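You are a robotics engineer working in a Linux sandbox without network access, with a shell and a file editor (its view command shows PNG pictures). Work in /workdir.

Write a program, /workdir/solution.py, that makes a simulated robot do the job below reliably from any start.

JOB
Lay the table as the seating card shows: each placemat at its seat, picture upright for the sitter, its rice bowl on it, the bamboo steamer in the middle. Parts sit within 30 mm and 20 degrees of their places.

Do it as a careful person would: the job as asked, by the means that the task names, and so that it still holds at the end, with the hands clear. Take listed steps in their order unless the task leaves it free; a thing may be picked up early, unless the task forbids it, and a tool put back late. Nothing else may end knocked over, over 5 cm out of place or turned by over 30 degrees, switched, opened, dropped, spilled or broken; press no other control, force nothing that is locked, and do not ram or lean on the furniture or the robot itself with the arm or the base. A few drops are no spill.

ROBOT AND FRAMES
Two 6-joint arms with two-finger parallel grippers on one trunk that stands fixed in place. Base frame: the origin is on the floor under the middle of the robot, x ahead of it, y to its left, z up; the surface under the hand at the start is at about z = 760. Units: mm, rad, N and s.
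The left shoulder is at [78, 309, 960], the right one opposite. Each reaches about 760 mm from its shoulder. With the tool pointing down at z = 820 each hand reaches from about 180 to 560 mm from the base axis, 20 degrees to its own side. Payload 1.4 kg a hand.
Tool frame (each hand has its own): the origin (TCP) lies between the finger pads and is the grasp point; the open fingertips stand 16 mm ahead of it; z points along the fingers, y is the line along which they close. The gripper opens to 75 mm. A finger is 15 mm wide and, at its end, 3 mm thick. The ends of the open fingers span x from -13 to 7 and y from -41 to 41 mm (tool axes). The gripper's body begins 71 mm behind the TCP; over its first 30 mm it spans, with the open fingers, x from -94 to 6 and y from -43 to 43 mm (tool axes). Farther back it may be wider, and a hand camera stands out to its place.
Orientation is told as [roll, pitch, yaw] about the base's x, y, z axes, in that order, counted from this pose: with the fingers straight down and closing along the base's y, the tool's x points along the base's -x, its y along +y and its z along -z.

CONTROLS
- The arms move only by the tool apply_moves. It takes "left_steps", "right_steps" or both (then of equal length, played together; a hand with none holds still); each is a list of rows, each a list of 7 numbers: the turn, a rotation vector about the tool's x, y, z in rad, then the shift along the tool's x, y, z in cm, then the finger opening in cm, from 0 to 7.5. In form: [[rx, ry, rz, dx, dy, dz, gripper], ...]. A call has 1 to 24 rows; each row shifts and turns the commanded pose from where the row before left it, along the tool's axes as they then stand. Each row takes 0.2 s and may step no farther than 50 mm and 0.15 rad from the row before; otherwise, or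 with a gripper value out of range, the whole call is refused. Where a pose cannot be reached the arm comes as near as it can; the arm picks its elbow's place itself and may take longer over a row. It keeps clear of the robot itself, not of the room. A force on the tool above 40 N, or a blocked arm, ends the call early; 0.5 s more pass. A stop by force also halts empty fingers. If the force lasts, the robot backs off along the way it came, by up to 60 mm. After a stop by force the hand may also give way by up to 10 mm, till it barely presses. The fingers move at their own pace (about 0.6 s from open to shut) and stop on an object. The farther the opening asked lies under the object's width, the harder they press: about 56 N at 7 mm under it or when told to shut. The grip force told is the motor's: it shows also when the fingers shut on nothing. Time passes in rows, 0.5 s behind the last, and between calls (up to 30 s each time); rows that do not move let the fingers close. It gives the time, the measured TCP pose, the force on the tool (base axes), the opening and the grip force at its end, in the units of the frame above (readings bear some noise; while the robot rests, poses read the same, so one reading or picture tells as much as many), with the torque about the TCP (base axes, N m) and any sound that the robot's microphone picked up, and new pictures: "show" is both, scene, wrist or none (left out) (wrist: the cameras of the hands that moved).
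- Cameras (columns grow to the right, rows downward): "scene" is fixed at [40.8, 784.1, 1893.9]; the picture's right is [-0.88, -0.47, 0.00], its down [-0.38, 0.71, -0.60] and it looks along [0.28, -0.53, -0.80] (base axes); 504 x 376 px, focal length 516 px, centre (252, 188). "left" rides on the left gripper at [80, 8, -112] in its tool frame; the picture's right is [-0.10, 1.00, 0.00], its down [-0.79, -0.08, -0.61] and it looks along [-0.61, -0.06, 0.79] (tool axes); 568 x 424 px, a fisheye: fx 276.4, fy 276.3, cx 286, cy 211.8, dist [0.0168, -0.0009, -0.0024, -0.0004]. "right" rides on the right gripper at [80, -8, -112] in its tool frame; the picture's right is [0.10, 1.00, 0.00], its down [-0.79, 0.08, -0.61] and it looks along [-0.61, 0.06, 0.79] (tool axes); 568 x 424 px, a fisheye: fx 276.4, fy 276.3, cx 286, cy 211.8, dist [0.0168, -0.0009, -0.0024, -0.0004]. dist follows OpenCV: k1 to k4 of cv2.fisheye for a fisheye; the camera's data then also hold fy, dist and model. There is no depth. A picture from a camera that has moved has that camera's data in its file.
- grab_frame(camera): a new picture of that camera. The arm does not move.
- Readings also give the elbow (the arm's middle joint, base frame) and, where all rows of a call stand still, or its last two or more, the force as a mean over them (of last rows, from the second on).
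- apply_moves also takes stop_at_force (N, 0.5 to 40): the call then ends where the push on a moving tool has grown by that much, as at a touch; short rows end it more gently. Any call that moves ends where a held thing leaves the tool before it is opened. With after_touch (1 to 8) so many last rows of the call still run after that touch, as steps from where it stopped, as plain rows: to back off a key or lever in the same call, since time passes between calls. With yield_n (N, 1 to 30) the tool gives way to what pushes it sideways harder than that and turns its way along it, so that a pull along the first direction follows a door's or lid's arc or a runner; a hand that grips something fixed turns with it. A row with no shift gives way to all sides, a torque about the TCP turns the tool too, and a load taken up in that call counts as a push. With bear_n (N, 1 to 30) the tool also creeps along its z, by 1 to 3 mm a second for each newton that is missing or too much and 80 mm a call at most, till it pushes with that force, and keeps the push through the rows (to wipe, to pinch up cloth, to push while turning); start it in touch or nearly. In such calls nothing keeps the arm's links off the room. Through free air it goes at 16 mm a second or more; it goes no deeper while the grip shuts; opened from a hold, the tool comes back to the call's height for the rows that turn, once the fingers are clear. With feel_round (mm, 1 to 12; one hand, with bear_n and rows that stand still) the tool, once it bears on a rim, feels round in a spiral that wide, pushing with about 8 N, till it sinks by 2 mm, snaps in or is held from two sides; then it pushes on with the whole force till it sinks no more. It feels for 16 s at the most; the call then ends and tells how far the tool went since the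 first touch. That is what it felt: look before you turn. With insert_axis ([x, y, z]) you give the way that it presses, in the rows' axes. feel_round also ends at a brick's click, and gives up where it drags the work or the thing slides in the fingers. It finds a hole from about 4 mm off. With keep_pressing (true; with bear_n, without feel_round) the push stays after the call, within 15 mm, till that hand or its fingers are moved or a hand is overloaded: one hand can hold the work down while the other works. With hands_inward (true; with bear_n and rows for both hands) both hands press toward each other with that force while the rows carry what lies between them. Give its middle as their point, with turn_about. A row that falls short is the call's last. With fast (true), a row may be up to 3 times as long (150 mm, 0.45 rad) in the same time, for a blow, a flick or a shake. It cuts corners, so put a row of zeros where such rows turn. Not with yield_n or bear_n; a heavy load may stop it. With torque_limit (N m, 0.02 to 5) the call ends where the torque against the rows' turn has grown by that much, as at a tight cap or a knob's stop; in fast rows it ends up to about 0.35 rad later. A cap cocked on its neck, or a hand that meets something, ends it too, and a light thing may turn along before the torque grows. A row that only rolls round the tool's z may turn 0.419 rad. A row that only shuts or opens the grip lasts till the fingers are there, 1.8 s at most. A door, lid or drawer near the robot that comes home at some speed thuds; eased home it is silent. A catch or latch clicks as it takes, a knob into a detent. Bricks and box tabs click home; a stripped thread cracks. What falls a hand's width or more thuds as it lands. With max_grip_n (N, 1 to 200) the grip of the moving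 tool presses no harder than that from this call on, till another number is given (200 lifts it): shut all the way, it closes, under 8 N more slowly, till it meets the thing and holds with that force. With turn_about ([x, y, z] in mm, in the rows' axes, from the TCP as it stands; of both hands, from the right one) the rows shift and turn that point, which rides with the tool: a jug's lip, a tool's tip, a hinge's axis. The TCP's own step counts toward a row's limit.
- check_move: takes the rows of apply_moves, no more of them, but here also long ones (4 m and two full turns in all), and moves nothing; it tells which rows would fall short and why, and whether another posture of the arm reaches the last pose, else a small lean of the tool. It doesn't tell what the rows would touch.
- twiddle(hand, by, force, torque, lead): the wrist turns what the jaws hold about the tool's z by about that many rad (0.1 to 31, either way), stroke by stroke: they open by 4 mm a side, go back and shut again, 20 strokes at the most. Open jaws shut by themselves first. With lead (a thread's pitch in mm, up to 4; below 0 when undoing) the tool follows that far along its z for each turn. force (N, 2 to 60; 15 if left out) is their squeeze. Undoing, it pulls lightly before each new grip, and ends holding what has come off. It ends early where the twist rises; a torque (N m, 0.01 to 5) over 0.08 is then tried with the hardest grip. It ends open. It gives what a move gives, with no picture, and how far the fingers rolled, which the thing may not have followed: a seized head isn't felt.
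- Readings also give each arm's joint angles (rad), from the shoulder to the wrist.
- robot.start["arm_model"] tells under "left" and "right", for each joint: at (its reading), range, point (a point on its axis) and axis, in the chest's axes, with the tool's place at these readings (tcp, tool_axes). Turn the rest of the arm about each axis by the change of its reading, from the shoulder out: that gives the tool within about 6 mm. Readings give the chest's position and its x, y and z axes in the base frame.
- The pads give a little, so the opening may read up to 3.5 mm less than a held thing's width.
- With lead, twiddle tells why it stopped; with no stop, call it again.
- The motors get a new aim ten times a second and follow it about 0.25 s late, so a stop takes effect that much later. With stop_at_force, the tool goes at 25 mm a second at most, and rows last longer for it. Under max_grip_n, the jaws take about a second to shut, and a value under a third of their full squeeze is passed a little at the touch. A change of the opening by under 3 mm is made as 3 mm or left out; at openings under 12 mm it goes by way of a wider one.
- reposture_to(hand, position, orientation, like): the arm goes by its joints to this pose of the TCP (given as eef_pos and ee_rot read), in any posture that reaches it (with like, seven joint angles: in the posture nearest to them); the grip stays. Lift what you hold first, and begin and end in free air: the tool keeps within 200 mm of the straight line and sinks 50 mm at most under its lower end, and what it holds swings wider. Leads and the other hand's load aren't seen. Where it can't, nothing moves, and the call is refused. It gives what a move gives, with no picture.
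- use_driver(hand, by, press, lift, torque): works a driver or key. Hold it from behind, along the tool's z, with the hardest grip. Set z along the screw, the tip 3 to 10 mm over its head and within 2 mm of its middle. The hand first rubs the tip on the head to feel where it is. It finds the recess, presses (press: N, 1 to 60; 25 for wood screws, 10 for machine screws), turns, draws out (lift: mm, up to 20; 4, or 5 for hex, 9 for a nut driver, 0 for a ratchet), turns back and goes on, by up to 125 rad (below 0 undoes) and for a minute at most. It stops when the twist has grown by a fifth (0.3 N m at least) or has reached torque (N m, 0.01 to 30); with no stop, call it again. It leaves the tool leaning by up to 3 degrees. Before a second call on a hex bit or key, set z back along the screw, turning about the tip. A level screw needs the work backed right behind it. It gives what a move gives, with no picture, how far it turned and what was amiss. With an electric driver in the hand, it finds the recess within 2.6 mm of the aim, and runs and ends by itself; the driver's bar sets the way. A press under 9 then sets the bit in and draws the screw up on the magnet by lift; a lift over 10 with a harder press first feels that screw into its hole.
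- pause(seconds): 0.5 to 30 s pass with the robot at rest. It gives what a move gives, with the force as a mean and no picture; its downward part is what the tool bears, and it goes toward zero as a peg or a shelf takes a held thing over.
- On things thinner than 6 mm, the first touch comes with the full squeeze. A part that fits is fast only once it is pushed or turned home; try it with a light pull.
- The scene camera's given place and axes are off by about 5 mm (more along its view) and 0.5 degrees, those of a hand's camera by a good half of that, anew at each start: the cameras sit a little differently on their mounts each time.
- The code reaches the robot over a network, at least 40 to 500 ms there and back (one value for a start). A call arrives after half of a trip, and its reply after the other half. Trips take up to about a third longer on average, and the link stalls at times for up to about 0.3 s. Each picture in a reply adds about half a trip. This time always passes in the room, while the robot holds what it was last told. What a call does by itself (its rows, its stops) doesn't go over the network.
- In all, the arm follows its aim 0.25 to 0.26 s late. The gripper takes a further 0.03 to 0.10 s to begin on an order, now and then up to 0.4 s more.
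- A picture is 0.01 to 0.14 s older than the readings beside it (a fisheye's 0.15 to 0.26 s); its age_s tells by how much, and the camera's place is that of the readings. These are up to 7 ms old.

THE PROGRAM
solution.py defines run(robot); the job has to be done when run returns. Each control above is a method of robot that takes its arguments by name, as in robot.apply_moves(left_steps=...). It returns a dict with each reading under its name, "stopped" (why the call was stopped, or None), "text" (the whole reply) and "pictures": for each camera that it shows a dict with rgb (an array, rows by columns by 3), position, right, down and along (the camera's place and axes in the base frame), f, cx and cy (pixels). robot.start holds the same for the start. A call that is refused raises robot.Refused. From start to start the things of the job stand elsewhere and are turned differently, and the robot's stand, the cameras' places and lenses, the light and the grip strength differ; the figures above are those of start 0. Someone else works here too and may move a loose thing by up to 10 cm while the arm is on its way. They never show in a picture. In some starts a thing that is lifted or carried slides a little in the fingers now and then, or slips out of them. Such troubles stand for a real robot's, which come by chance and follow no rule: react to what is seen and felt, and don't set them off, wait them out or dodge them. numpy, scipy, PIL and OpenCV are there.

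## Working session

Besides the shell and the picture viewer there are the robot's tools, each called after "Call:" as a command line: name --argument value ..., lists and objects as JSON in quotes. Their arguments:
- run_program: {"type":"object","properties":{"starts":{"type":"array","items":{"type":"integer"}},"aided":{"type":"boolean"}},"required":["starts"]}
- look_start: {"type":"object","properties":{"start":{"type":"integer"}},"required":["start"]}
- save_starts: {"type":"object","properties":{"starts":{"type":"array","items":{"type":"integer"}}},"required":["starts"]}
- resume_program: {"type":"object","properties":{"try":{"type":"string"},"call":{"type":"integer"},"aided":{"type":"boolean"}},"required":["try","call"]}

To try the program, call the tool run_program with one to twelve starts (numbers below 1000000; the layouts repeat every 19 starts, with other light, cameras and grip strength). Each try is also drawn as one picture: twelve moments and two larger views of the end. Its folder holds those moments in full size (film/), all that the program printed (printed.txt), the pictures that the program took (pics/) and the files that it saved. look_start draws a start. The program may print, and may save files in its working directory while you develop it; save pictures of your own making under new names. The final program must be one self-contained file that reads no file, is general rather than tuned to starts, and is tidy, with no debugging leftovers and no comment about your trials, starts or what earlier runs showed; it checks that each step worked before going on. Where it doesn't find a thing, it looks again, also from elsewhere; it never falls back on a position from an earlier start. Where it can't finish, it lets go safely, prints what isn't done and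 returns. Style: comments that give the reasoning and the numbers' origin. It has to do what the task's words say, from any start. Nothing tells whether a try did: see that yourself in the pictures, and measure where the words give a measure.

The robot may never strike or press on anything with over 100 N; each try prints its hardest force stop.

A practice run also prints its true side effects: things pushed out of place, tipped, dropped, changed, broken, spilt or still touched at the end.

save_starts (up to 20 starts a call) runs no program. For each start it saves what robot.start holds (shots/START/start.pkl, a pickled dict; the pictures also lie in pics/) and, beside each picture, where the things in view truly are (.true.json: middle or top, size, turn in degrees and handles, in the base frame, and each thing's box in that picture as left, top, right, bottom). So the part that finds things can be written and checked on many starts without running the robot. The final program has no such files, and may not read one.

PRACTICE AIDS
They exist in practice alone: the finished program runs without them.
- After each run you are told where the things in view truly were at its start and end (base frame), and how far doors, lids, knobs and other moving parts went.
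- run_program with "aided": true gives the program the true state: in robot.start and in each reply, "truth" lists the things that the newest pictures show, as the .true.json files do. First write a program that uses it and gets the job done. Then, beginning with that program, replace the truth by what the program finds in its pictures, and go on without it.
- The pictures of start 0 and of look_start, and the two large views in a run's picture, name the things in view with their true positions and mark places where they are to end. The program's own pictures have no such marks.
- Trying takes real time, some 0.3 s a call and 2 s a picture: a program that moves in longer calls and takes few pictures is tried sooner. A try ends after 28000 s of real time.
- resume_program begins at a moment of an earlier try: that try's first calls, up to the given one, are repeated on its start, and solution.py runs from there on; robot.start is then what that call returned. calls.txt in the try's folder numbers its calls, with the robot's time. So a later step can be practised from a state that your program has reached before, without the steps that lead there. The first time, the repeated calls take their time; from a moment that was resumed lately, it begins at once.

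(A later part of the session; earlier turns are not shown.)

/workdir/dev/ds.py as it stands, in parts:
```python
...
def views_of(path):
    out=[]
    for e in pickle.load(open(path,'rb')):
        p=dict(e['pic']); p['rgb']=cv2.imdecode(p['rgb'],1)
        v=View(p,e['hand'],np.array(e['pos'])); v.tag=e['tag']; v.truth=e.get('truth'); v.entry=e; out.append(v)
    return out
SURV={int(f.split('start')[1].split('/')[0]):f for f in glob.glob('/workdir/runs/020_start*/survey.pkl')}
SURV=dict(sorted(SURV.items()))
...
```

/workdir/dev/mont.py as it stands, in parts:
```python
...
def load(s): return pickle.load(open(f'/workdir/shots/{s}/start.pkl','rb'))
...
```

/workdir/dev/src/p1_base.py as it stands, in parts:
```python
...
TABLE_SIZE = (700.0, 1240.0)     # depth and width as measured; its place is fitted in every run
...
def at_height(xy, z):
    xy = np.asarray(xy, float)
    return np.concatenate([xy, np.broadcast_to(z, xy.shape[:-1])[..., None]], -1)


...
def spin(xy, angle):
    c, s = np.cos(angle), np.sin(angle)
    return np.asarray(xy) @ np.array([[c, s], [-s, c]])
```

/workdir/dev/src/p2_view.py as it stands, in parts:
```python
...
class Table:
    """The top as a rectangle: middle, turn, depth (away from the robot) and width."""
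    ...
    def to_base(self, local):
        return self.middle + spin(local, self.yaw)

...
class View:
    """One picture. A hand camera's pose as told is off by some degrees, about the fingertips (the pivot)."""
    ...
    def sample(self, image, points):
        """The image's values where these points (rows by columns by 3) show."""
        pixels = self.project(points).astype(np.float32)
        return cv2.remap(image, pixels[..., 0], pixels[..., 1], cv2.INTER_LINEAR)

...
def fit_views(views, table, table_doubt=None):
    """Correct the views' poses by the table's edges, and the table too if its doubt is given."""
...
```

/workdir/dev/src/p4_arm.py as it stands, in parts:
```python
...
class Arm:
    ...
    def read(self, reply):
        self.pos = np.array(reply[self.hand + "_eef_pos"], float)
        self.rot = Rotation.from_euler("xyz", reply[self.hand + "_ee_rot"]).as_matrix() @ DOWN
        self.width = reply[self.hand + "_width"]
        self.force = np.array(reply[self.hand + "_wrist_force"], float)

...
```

```bash
cd /workdir; cat dev/mock.py dev/mockall.sh dev/ds.py dev/brief.py dev/e3.py dev/tr.py dev/mont.py; ls runs
```

```text
import sys
exec(open('/workdir/dev/ds.py').read())
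exec(open('/workdir/dev/aided.py').read().split('class Spy')[0].replace('def DBG(*a): print(*a)',''))
src=open('/workdir/dev/aided.py').read(); exec(src[src.index('def foot_of'):src.index('def note')])
from mont import load
from tr import truth
import time
if os.path.exists('tables.pkl'): TABLES=pickle.load(open('tables.pkl','rb'))
else:
    TABLES={}
    for s in range(19):
        st=load(s); L=[View(st['pictures']['scene'])]+[View(st['pictures'][h],h,np.array(st[h+'_eef_pos'])) for h in SIDE]
        TABLES[s]=fit_views(L,Table([535,0,0.0,*TABLE_SIZE]),np.array([100,100,.2,5,5])).values; print(s,TABLES[s],np.degrees(TABLES[s][2]))
    pickle.dump(TABLES,open('tables.pkl','wb'))
CARDS={0:dict(centre=[824,-24],yaw=-85),3:dict(centre=[769,-125],yaw=-89)}
for s_,f in SURV.items():
    for e in pickle.load(open(f,'rb')):
        for t in e['truth'] or []:
            if 'card' in t['name']: CARDS[s_]=t
def make(s):
    job=Job.__new__(Job); Job.__init__(job,type('R',(),dict(start=load(s))))
    table=Table(TABLES[s])
    seats=[Seat(table.to_base(np.array([-v,-u],float)),np.radians(y+87)+table.yaw,c,n) for n,(u,v,y,c) in PLAN.items()]
    sc=job.scene=Scene(table,None,seats,table.to_base(np.array([-27.,0])))
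    for t in truth(s):
        xy=np.array(t['centre'][:2])
        if 'card' in t['name']: sc.card_foot=foot_of(t); job.card_home=xy; continue
        kind=t['name'].split()[-1].replace('placemat','mat')
        if kind not in SIZES: continue
        th=Thing(kind,xy); sc.things.append(th); th.z=t['centre'][2]
        if kind=='mat': th.seat=next(x for x in seats if x.picture==t['name'].split()[0]); th.heading=np.radians(t['yaw']+90)
    if sc.card_foot is None: t=CARDS.get(s,dict(centre=list(table.to_base(np.array([240.,0]))),yaw=-87)); sc.card_foot=foot_of(t); job.card_home=np.array(t['centre'][:2],float)
    bowls=sorted(sc.all('bowl'),key=lambda b:-b.xy[1])
    for b in bowls: b.colour='white'
    max(bowls[:3],key=lambda b:b.xy[1]-b.xy[0]).colour='green'; bowls[3].colour='blue'
    return job
def relate(sc):
    for m in sc.all('mat'): m.below=[o for o in sc.all('mat') if o.z<m.z and norm(o.xy-m.xy)<167]
    for m in sc.all('mat'):
        if not m.below: m.z=762
def draw(sc,label):
    im=np.full((200,330,3),230,np.uint8); P=lambda xy:(int(165-xy[1]/4),int(240-xy[0]/4))
    cv2.polylines(im,[np.array([P(sc.table.to_base(np.array(c)*sc.table.size/2)) for c in ((1,1),(1,-1),(-1,-1),(-1,1))])],True,(0,0,200))
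    cv2.line(im,P(sc.card_foot[0]),P(sc.card_foot[1]),(0,0,0),2)
    for s in sc.seats: cv2.circle(im,P(s.xy),21,(170,170,170))
    for t in sorted(sc.things,key=lambda t:t.z):
        cv2.circle(im,P(t.xy),int(t.radius/4),dict(mat=(200,200,120),bowl=(255,255,255),steamer=(80,160,200))[t.kind],-1); cv2.circle(im,P(t.xy),int(t.radius/4),(0,0,0))
        if t.kind=='mat': cv2.putText(im,t.seat.picture[:2],P(t.xy),0,.4,(0,0,0))
    cv2.putText(im,label,(2,12),0,.38,(0,0,0)); return im
def sim(s,verbose=False,seed=0):
    rng=np.random.default_rng(seed); job=make(s); sc=job.scene; log=[]; ims=[]; t0=time.time()
    cap={}
    G=globals()
    G['drag']=lambda arm,path,tilt,roll,level,depth: cap.update(k='drag',level=level)
    G['stroke']=lambda arm,c,h,amount,tilt,roll: cap.update(k='stroke',a=amount)
    G['nudge']=lambda arm,mat,d,rot,sink: cap.update(k='nudge',d=21*towards(d))
    G['carry']=lambda *a: cap.update(k='carry',rise=a[3])
    G['push_card']=lambda arm,path,*a: cap.update(k='card',path=path)
    for n in range(90):
        relate(sc); step=next(filter(None,job.to_do()),None)
        if not step: break
        ims.append(draw(sc,f"{n} {step.label[:30]} {step.hand[0]}"))
        step.act(None); t=step.thing
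        log.append({'drag':'d','stroke':'T','nudge':'n','carry':'C' if cap.get('rise',0)>50 else 'c','card':'K'}[cap['k']] if 'pull' not in step.label else 'p')
        if 'aside' in step.label: log[-1]='S'
        if 'turn a' in step.label: log[-1]='T'
        if 'park' in step.label: log[-1]={'c':'k','C':'H'}[log[-1]]
        if verbose: print(n,step.label,step.hand,t and (t.seat.picture if t.seat else t.kind),t and t.xy,step.end,t and t.seat and round(np.degrees(wrap(t.seat.heading-t.heading))),getattr(step,'info',''))
        if cap['k']=='drag':
            tu=getattr(step,'turned',0); d=(step.end-t.xy)*(1+.04*rng.normal())+rng.normal(0,3+12*abs(tu),2); t.xy=t.xy+d; t.heading+=rng.normal(0,.0003*norm(d))+tu*(1+.2*rng.normal())
            if cap['level']==2:
                for o in t.below: o.xy=o.xy+d
        elif cap['k']=='stroke': t.xy=step.end+rng.normal(0,6,2); t.heading+=cap['a']*rng.uniform(.7,1.05)
        elif cap['k']=='nudge': t.xy=t.xy+cap['d']
        elif cap['k']=='carry': t.xy=step.end+rng.normal(0,4,2)
        else:
            foot=sc.card_foot; back=spin(unit(foot[0]-foot[1]),-QUARTER); mid=foot.mean(0)+62*back; lever=cap['path'][1]-mid; push=cap['path'][2]-cap['path'][1]
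            shift=(180**2*push+lever*(lever@push))/(180**2+lever@lever); ang=(lever[0]*shift[1]-lever[1]*shift[0])/180**2
            sc.card_foot=mid+shift+spin(foot-mid,ang)
        if t: t.done=False
    ims.append(draw(sc,'end'))
    bad=[m.seat.picture for m in sc.all('mat') if norm(m.xy-m.seat.xy)>28 or abs(wrap(m.heading-m.seat.heading))>.3]+[b.colour for b,xy in job.bowl_places() if norm(b.xy-xy)>20]+['steamer']*int(norm(sc.all('steamer')[0].xy-sc.middle)>20)
    print(s,len(log),''.join(log),'BAD' if bad else 'ok',bad,'cardgap',[round(float(sc.card_gap(x.xy)-85)) for x in sc.seats[3:]],'%.0fs'%(time.time()-t0),flush=True)
    if verbose:
        ims=ims[:30]
        while len(ims)%5: ims.append(ims[0]*0)
        cv2.imwrite('a.png',np.vstack([np.hstack(ims[i:i+5]) for i in range(0,len(ims),5)]))
if __name__=='__main__':
    if sys.argv[1]=='v': sim(int(sys.argv[2]),True,int(sys.argv[3]) if len(sys.argv)>3 else 0)
    else:
        for s in sys.argv[1:]: sim(int(s))
cd /workdir/dev; (OMP_NUM_THREADS=1 timeout 550 python3 mock.py 0 1 2 3 4 5 6 7 8 9 > /tmp/m1.txt 2>&1 & OMP_NUM_THREADS=1 timeout 550 python3 mock.py 10 11 12 13 14 15 16 17 18 > /tmp/m2.txt 2>&1; wait); cat /tmp/m1.txt /tmp/m2.txt
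import pickle,glob,os
exec(''.join(open(f'/workdir/dev/src/{f}').read() for f in sorted(os.listdir('/workdir/dev/src')) if f.endswith('.py')))
def DBG(*a): pass
np.set_printoptions(precision=1,suppress=True,linewidth=200)
def views_of(path):
    out=[]
    for e in pickle.load(open(path,'rb')):
        p=dict(e['pic']); p['rgb']=cv2.imdecode(p['rgb'],1)
        v=View(p,e['hand'],np.array(e['pos'])); v.tag=e['tag']; v.truth=e.get('truth'); v.entry=e; out.append(v)
    return out
SURV={int(f.split('start')[1].split('/')[0]):f for f in glob.glob('/workdir/runs/020_start*/survey.pkl')}
SURV=dict(sorted(SURV.items()))
def fit_table(vs): return fit_views([v for v in vs if v.tag!='card'],Table([545,0,0.0,*TABLE_SIZE]),np.array([100,100,.2,15,15]))
import sys,re
f=sys.argv[1]; a=int(sys.argv[2]) if len(sys.argv)>2 else 0; b=int(sys.argv[3]) if len(sys.argv)>3 else 999
import os
t=open(f+'/dbg.txt' if os.path.exists(f+'/dbg.txt') else f+'/printed.txt').read()
t=re.sub(r'(\d)\.(?=[ \]])',r'\1',t); t=re.sub(r'(\d+)\.\d(?=[ \]])',r'\1',t); t=re.sub(r'\[ +','[',t); t=re.sub(r' +',' ',t); t=t.replace(' ]',']')
for i,blk in enumerate(t.split('STEP ')[1:]):
    if not a<=i<b: continue
    L=blk.split('\n'); h=L[0]
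    for x,y in (('drag a mat to its seat','drag'),('nudge a mat over the one below','nudge'),('pull a mat off the pile','pull'),('carry a bowl to its place','bowl'),('carry a steamer to its place','steamer'),('drag a mat aside','aside'),('ease the card off a seat','card'),(' left ',' L '),(' right ',' R '),('askew ','a')): h=h.replace(x,y)
    h=re.sub(r' rolls.*','',h); h=re.sub(r'press \[.*?\]','rho',h)
    out=[]
    for l in L[1:]:
        if 'seen' in l[:7]: out.append(re.sub(r' (bear )?placemat| off expected by|seen |rice |bamboo | tilt 0| z 762| z 789','',l).strip())
        elif l.startswith(('Could',' HIND',' !')): out.append(l[:330])
    print(i,h,'=>','; '.join(out))
np.set_printoptions(precision=0, suppress=True, linewidth=200)
def DBG(*a):
    if 'HIND' in a[0]: print(*a)
def run(robot):
    arms={h:Arm(robot,h) for h in SIDE}
    def tr(cam):
        return {t['name'].split()[0]:np.array(t['centre'][:2]+[t['yaw']]) for t in robot.grab_frame(camera=cam)['truth'] if 'mat' in t['name']}
    arms['left'].travel(rest_pose('left'),75); arms['right'].travel(rest_pose('right'),75)
    T=dict(cat=np.array([504.,-119,-24]),rabbit=np.array([544.,67,-154]),pink=np.array([553.,69,91]),dog=np.array([524.,-104,51]),brown=np.array([359.,-1,-166]))
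    for hand,up,low,d,rho,depth,L in TRIALS:
        arm=arms[hand]; off=T[up][:2]-T[low][:2]; p=T[up][:2]+rho*unit(off)
        path=resample(np.array([p,p+L*towards(d)]),10)
        rolls=bearing(path-shoulder(hand)); 
        # finger's long side along the radius
        r0=wrap(2*(bearing(p-shoulder(hand))-bearing(off)))/2
        rolls=rolls-rolls[0]+r0
        tilt=TILTS[reaches(hand,*tip_pose(hand,path,TOP+8,TILTS[:,None],rolls)).all(-1).argmax()]
        drag(arm,path,tilt,rolls,2,depth); arm.travel(look_pose(hand,T[low][:2]),75)
        N=tr(hand); arm.travel(rest_pose(hand),75); print(up,'offset',norm(off).round(),'rho',rho,'depth',depth,'tilt',tilt,'r0',round(r0,1),'pull',L*towards(d),{k:N[k]-T[k] for k in N if k in (up,low) or np.abs(N[k]-T[k]).max()>1}); T.update(N)
TRIALS=[('left','rabbit','pink',2.0,80,14,60),('left','rabbit','pink',1.6,80,14,60),('left','rabbit','pink',1.3,78,14,60),
        ('right','dog','cat',-0.3,78,14,60),('right','dog','cat',-0.8,76,14,60)]
import json,glob
def truth(s):
    T={}
    for f in glob.glob(f'/workdir/shots/{s}/pics/*.true.json'):
        for t in json.load(open(f))['things']:
            T[(t['name'],tuple(t['centre']))]=t
    return [T[k] for k in sorted(T)]
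if __name__=='__main__':
  for s in range(19):
    print(s,' | '.join(f"{t['name'].replace(' placemat','').replace('rice bowl','B').replace('bamboo ','')} {t['centre'][0]:.0f},{t['centre'][1]:.0f},{t['centre'][2]:.0f} y{t['yaw']:.0f}" for t in truth(s)))
  print({(t['name'],tuple(t['size'])) for s in range(19) for t in truth(s)})
  print({k for s in range(19) for t in truth(s) for k in t})
import pickle, numpy as np, cv2
def load(s): return pickle.load(open(f'/workdir/shots/{s}/start.pkl','rb'))
if __name__=='__main__':
    for k,(a,b) in enumerate([(0,9),(9,19)]):
        ims=[]
        for s in range(a,b):
            im=load(s)['pictures']['scene']['rgb'][:,:,::-1].copy()
            cv2.putText(im,str(s),(5,25),0,0.9,(0,255,255),2); ims.append(im)
        while len(ims)%3: ims.append(ims[0]*0)
        cv2.imwrite(f'/workdir/dev/m{k}.png',np.vstack([np.hstack(ims[i:i+3]) for i in range(0,len(ims),3)]))
    for s in range(19):
        d=load(s); p=d['pictures']['scene']; print(s,p['position'],p['along'],p['f'],d['left_eef_pos'],d['right_eef_pos'],d['chest position'])
002_start1
003_start0
004_start0
005_start0
006_start0
007_start0
008_start0
009_start0
010_start0
011_start0
012_start0
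013_start0
014_start0
015_start0
016_start0
017_start0
018_start1
019_start0
019_start1
019_start2
019_start3
020_start1
020_start10
020_start12
020_start15
020_start16
020_start18
020_start2
020_start4
020_start5
020_start8
021_start0
022_start0
023_start0
024_start0
025_start0
025_start12
025_start16
025_start4
025_start7
025_start8
026_start0
027_start0
```

View /workdir/start0/pics/000_scene.png

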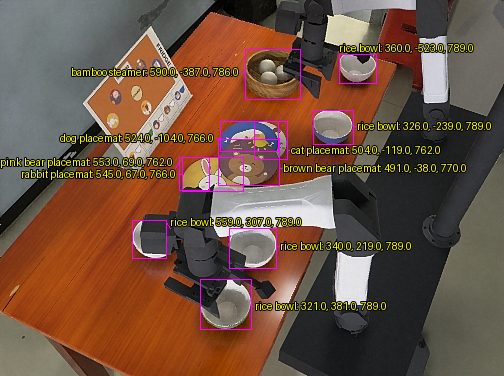

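```bash
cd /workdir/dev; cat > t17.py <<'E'
exec(open('ds.py').read())
for f in sorted(glob.glob('/workdir/runs/02[15]_start*/log.pkl'))+list(SURV.values()):
    L=pickle.load(open(f,'rb')); print(f,len(L),''.join((e['tag'] or '.')[0] for e in L), L[0].keys())
V=views_of('/workdir/runs/025_start0/log.pkl')
ims=[cv2.resize(v.rgb[::-1,::-1,::-1].astype(np.uint8),None,fx=.75,fy=.75,interpolation=cv2.INTER_AREA) for v in V[:12]]
cv2.imwrite('a.png',np.vstack([np.hstack(ims[i:i+4]) for i in range(0,12,4)]))
E
python3 t17.py
```

```text
/workdir/runs/021_start0/log.pkl 22 ....c................. dict_keys(['tag', 'hand', 'pic', 'truth', 'pos', 't', 'table'])
/workdir/runs/025_start0/log.pkl 94 ....c.h.h.h.......................h.h.h.h.h.h.h.h.h.h.h.h.h.h.h.h.h.h.h.h.h.h.h.h.h.h.h.h.h.h. dict_keys(['tag', 'hand', 'pic', 'truth', 'pos', 't', 'table'])
/workdir/runs/025_start12/log.pkl 65 ....c.h.h.h.h.................................................... dict_keys(['tag', 'hand', 'pic', 'truth', 'pos', 't', 'table'])
/workdir/runs/025_start16/log.pkl 64 ....c.h.h.h..................................................... dict_keys(['tag', 'hand', 'pic', 'truth', 'pos', 't', 'table'])
/workdir/runs/025_start4/log.pkl 65 ....c.h.h.h.h.................................................... dict_keys(['tag', 'hand', 'pic', 'truth', 'pos', 't', 'table'])
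/workdir/runs/025_start7/log.pkl 64 ....c.h.h.h..................................................... dict_keys(['tag', 'hand', 'pic', 'truth', 'pos', 't', 'table'])
/workdir/runs/025_start8/log.pkl 64 ....c.h.h.h..................................................... dict_keys(['tag', 'hand', 'pic', 'truth', 'pos', 't', 'table'])
/workdir/runs/020_start1/survey.pkl 9 fnerfcner dict_keys(['tag', 'hand', 'pic', 'truth', 'pos', 'rot'])
/workdir/runs/020_start2/survey.pkl 9 fnerfcner dict_keys(['tag', 'hand', 'pic', 'truth', 'pos', 'rot'])
/workdir/runs/020_start4/survey.pkl 9 fnerfcner dict_keys(['tag', 'hand', 'pic', 'truth', 'pos', 'rot'])
/workdir/runs/020_start5/survey.pkl 9 fnerfcner dict_keys(['tag', 'hand', 'pic', 'truth', 'pos', 'rot'])
/workdir/runs/020_start8/survey.pkl 9 fnerfcner dict_keys(['tag', 'hand', 'pic', 'truth', 'pos', 'rot'])
/workdir/runs/020_start10/survey.pkl 9 fnerfcner dict_keys(['tag', 'hand', 'pic', 'truth', 'pos', 'rot'])
/workdir/runs/020_start12/survey.pkl 9 fnerfcner dict_keys(['tag', 'hand', 'pic', 'truth', 'pos', 'rot'])
/workdir/runs/020_start15/survey.pkl 9 fnerfcner dict_keys(['tag', 'hand', 'pic', 'truth', 'pos', 'rot'])
/workdir/runs/020_start16/survey.pkl 9 fnerfcner dict_keys(['tag', 'hand', 'pic', 'truth', 'pos', 'rot'])
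/workdir/runs/020_start18/survey.pkl 9 fnerfcner dict_keys(['tag', 'hand', 'pic', 'truth', 'pos', 'rot'])
```

View /workdir/dev/a.png

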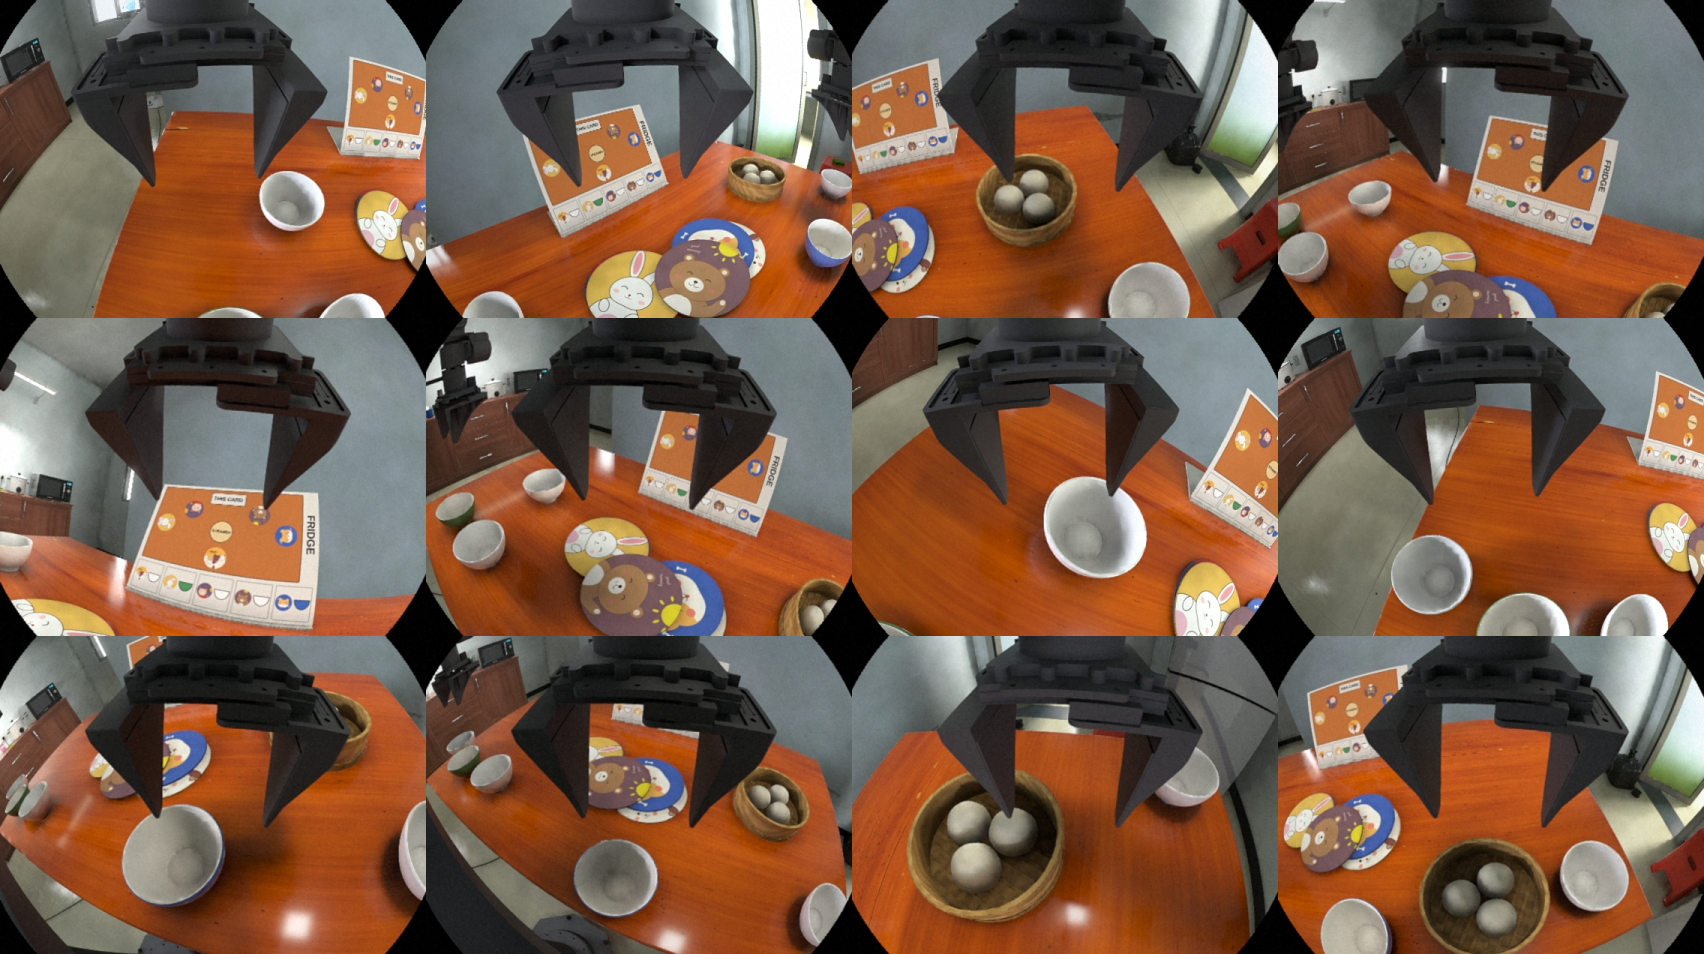

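```bash
cd /workdir/dev; cat > t18.py <<'E'
exec(open('ds.py').read())
im=cv2.imread('/workdir/runs/003_start0/pics/004_right.png')[::-1,::-1]
ims=[im]
for s in (4,8,16):
    V=[v for v in views_of(f'/workdir/runs/025_start{s}/log.pkl')[:6] if v.tag=='card']
    ims.append(V[0].rgb[::-1,::-1,::-1].astype(np.uint8))
ims=[cv2.resize(i[170:424,100:500],None,fx=2.2,fy=2.2,interpolation=cv2.INTER_CUBIC) for i in ims]
cv2.imwrite('a.png',np.vstack([np.hstack(ims[:2]),np.hstack(ims[2:])]))
E
python3 t18.py
```

```text
(no output)
```

View /workdir/dev/a.png

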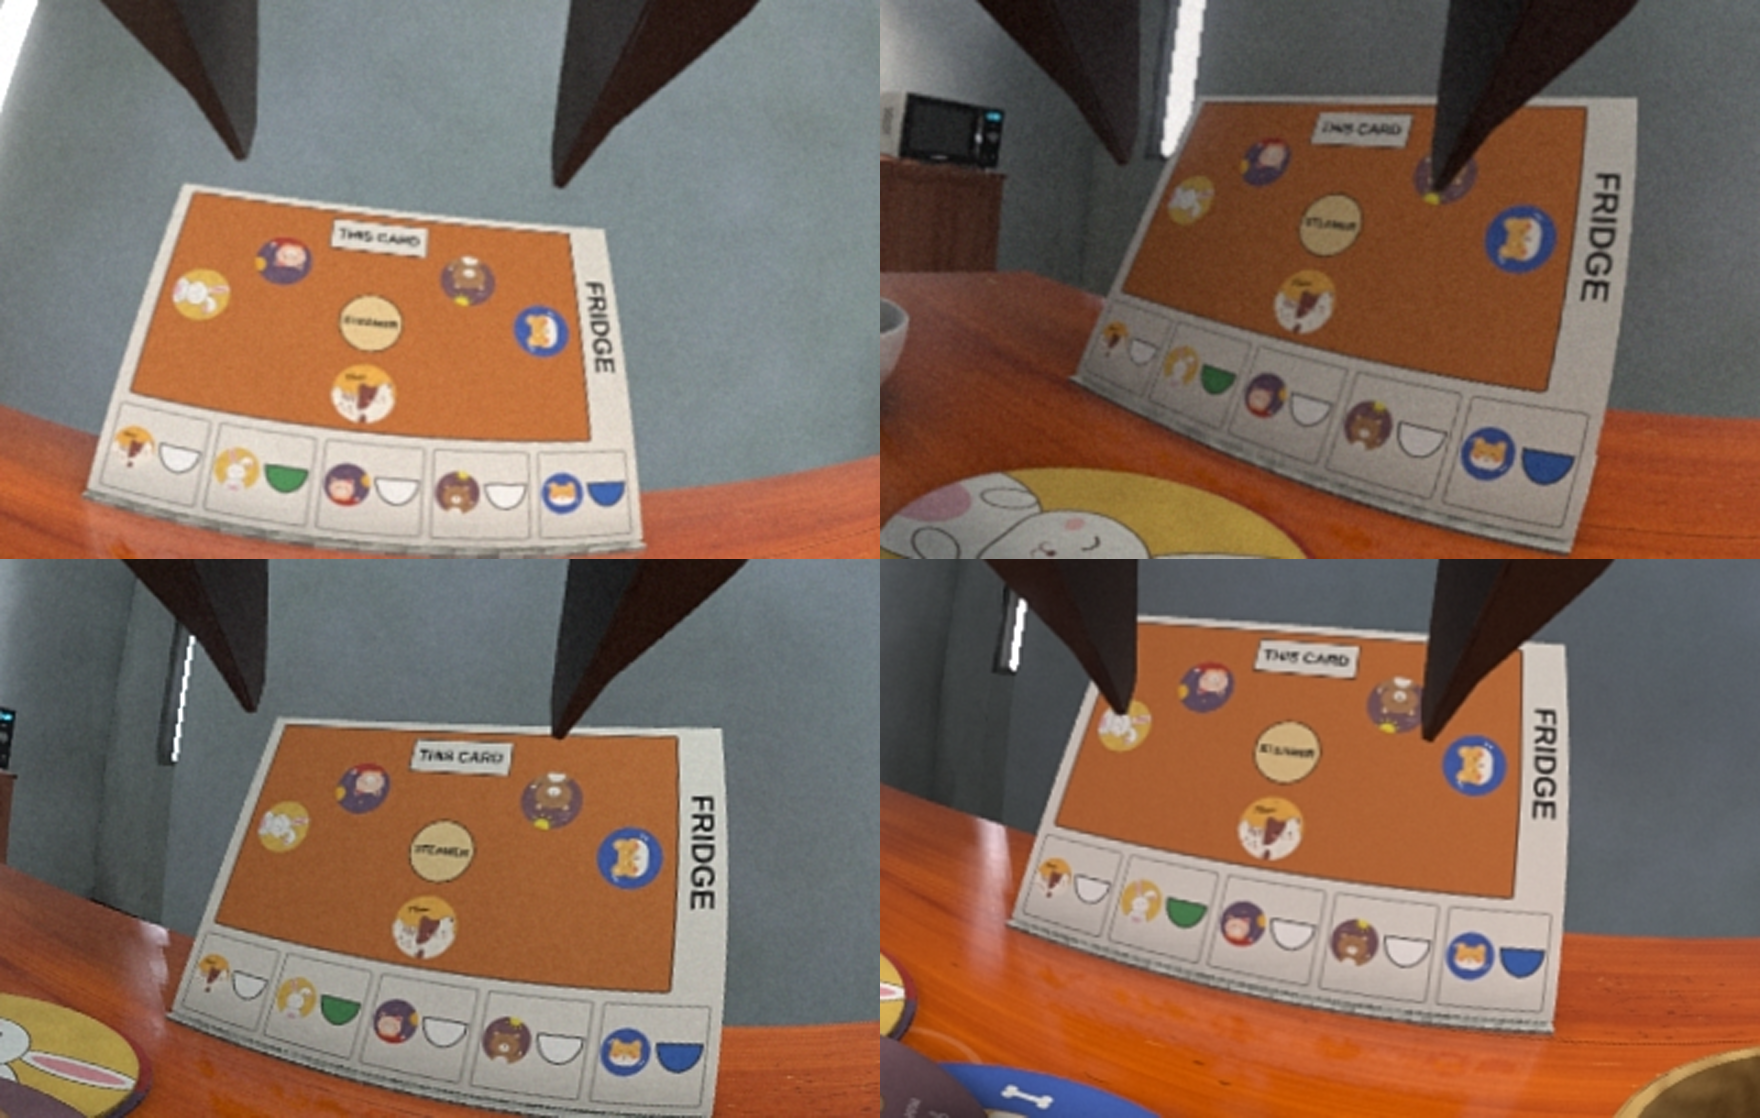

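```bash
cd /workdir/dev; cat > mkds.py <<'E'
# cache: list of (run, index, entry) for useful views
exec(open('ds.py').read())
from mont import load
D=[]
for f,n in (('021_start0',22),('025_start0',50),('025_start4',20),('025_start7',18),('025_start8',18),('025_start12',20),('025_start16',50)):
    L=pickle.load(open(f'/workdir/runs/{f}/log.pkl','rb')); tab=L[6]['table']
    for i,e in enumerate(L[:n]):
        e['table']=tab; e['run']=f; e['i']=i; D.append(e)
for s,f in SURV.items():
    st=load(s); vs=views_of(f)
    t=fit_views([View(st['pictures']['scene'])]+[v for v in vs if v.tag!='card'],Table([535,0,0.0,*TABLE_SIZE]),np.array([100,100,.2,5,5]))
    for i,v in enumerate(vs):
        e=v.entry; e['table']=t.values; e['run']=f'020_start{s}'; e['i']=i; D.append(e)
pickle.dump(D,open('D.pkl','wb')); print(len(D))
E
python3 mkds.py; cat >> ds.py <<'E'
def dataset(): return pickle.load(open('/workdir/dev/D.pkl','rb'))
def view_of(e,fit=True):
    p=dict(e['pic']); p['rgb']=cv2.imdecode(p['rgb'],1)
    v=View(p,e['hand'],np.array(e['pos'])); t=Table(e['table'])
    if fit: fit_views([v],t)
    return v,t
def sheet(ims,cols,name='a.png',f=1):
    ims=[cv2.resize(np.ascontiguousarray(i).astype(np.uint8),None,fx=f,fy=f,interpolation=cv2.INTER_AREA if f<1 else cv2.INTER_CUBIC) for i in ims]
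    while len(ims)%cols: ims.append(ims[0]*0)
    cv2.imwrite('/workdir/dev/'+name,np.vstack([np.hstack(ims[i:i+cols]) for i in range(0,len(ims),cols)])[...,::-1])
E
cat > t19.py <<'E'
exec(open('ds.py').read())
D=[e for e in dataset() if e['run']=='025_start0']
ims=[]
for i in (1,5,12,13,14,16,18,21,25,30,35,39):
    v,t=view_of(D[i]); print(i,D[i]['hand'],list(v.edges),v.change[:3],np.degrees(v.change[3:]))
    g=t.to_base(np.stack(np.meshgrid(np.arange(360,-360,-2.),np.arange(630,-630,-2.),indexing='ij'),-1))
    im=v.sample(v.rgb*v.clear[...,None],at_height(g,764)).astype(np.uint8).copy()
    for tr in D[i]['truth']:
        if 'mat' in tr['name']:
            l=spin(np.array(tr['centre'][:2])-t.middle,-t.yaw); cv2.circle(im,(int((630-l[1])/2*16),int((360-l[0])/2*16)),int(42.5*16),(0,255,0),1,cv2.LINE_AA,4)
    ims.append(im)
sheet(ims,3)
E
python3 t19.py
```

```text
288
1 left [0, 1] [ 1.3 -0.2  2.7] [ 2.9  1.2 -0.3]
5 right [0, 2, 3] [-1.5 -0.1  0.7] [-0.4 -0.8  0.1]
12 left [0, 2] [-5.7 -0.3  5.3] [ 2.2 -0.3 -2.2]
13 left [0, 2] [-5.4 -0.3  4.3] [ 2.3 -0.5 -1.9]
14 right [0, 2, 3] [-3.6  1.9  1.1] [-0.7 -0.9 -0.4]
16 left [0, 1, 3] [-2.4  1.4  1.8] [ 2.   1.4 -1. ]
18 left [0, 1, 3] [-2.5  0.8  1.1] [ 2.1  1.6 -0.8]
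21 right [0, 1] [-0.8  1.3 -3.2] [ 0.  -1.4 -0.2]
25 right [0, 1] [-0.9  1.6 -3.6] [ 0.1 -1.3  0.1]
30 right [0, 1] [-0.   0.1 -0.2] [-0.2 -0.3 -0.1]
35 right [0, 1] [-0.1  0.6 -0.6] [ 0.1 -0.5  0.4]
39 right [0, 1] [-0.5  2.3 -2.5] [ 0.  -0.7  0. ]
```

View /workdir/dev/a.png

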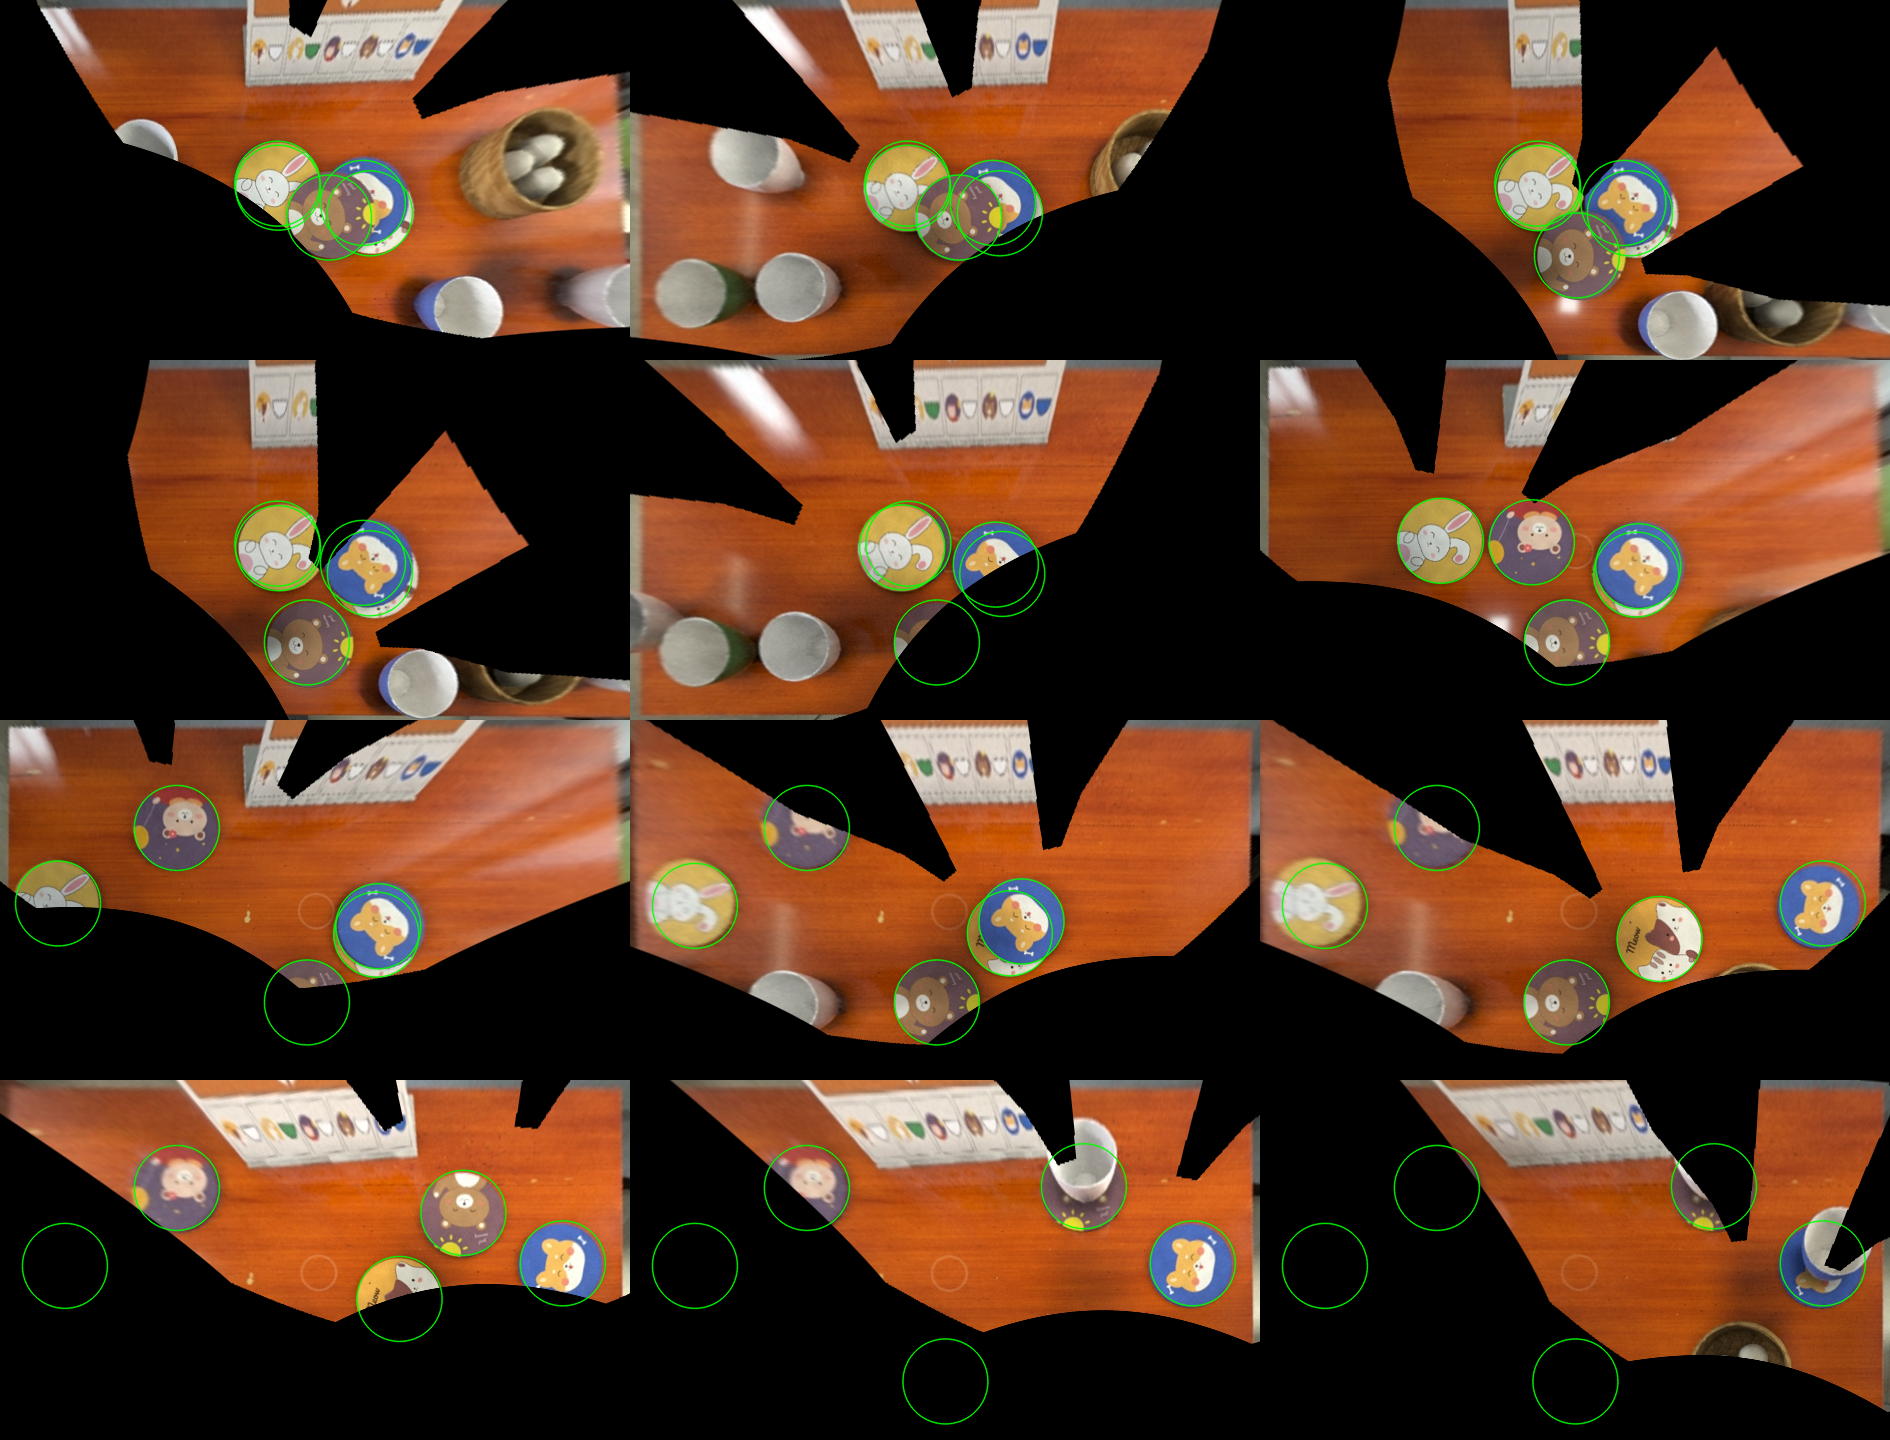

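```bash
cd /workdir/dev; cat > t20.py <<'E'
exec(open('ds.py').read())
D=dataset()
cards={}
for e in D:
    for t in e['truth'] or []:
        if 'card' in t['name']: cards.setdefault(e['run'],(e['i'],t))
print({k:(i,t['centre'],t['yaw'],t['size']) for k,(i,t) in cards.items()})
C=[e for e in D if e['tag']=='card']
ims=[]
for e in C[:20]:
    v,t=view_of(e); print(e['run'],e['hand'],list(v.edges),np.degrees(v.change[3:]))
    m=((v.wood>0.4)&(v.clear>0))
    im=np.hstack([v.rgb[::-1,::-1][150:],np.clip(v.wood[::-1,::-1,None][150:]*200,0,255).repeat(3,2)*v.clear[::-1,::-1,None][150:]])
    ims.append(im)
sheet(ims[::2],2,f=.8)
E
python3 t20.py
```

```text
{'021_start0': (1, [824.0, -24.0, 874.0], -85.0, [340.0, 124.0, 227.0]), '025_start0': (1, [824.0, -24.0, 874.0], -85.0, [340.0, 124.0, 227.0]), '025_start4': (1, [751.0, 93.0, 874.0], -89.0, [340.0, 124.0, 227.0]), '025_start7': (0, [732.0, 117.0, 874.0], -85.0, [340.0, 124.0, 227.0]), '025_start8': (1, [756.0, -18.0, 874.0], -85.0, [340.0, 124.0, 227.0]), '025_start12': (1, [713.0, 16.0, 874.0], -86.0, [340.0, 124.0, 227.0]), '025_start16': (1, [732.0, -81.0, 874.0], -82.0, [340.0, 124.0, 227.0]), '020_start1': (0, [796.0, 96.0, 874.0], -76.0, [340.0, 124.0, 227.0]), '020_start2': (0, [791.0, 41.0, 874.0], -77.0, [340.0, 124.0, 227.0]), '020_start4': (0, [751.0, 93.0, 874.0], -89.0, [340.0, 124.0, 227.0]), '020_start5': (0, [707.0, -14.0, 874.0], -93.0, [340.0, 124.0, 227.0]), '020_start8': (0, [756.0, -18.0, 874.0], -85.0, [340.0, 124.0, 227.0]), '020_start10': (0, [749.0, -31.0, 874.0], -87.0, [340.0, 124.0, 227.0]), '020_start12': (0, [713.0, 16.0, 874.0], -86.0, [340.0, 124.0, 227.0]), '020_start15': (0, [773.0, -58.0, 874.0], -92.0, [340.0, 124.0, 227.0]), '020_start16': (0, [732.0, -81.0, 874.0], -82.0, [340.0,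 124.0, 227.0]), '020_start18': (0, [773.0, -11.0, 874.0], -82.0, [340.0, 124.0, 227.0])}
021_start0 right [0] [-0.6 -0.5  0.2]
025_start0 right [0] [-0.7 -0.4  0.3]
025_start4 right [0, 3] [-3.6 -1.8  0.9]
025_start7 right [0] [-4.1  2.8  1.5]
025_start8 right [] [0. 0. 0.]
025_start12 right [0, 3] [-2.8  0.7  0.3]
025_start16 right [0] [-2.1  5.9  0.6]
020_start1 right [0] [-0.   2.3 -0. ]
020_start2 right [0] [-2.6  4.5  1. ]
020_start4 right [0] [-0.8  2.7  0.3]
020_start5 right [] [0. 0. 0.]
020_start8 right [] [0. 0. 0.]
020_start10 right [] [0. 0. 0.]
020_start12 right [] [0. 0. 0.]
020_start15 right [] [0. 0. 0.]
020_start16 right [] [0. 0. 0.]
020_start18 right [] [0. 0. 0.]
```

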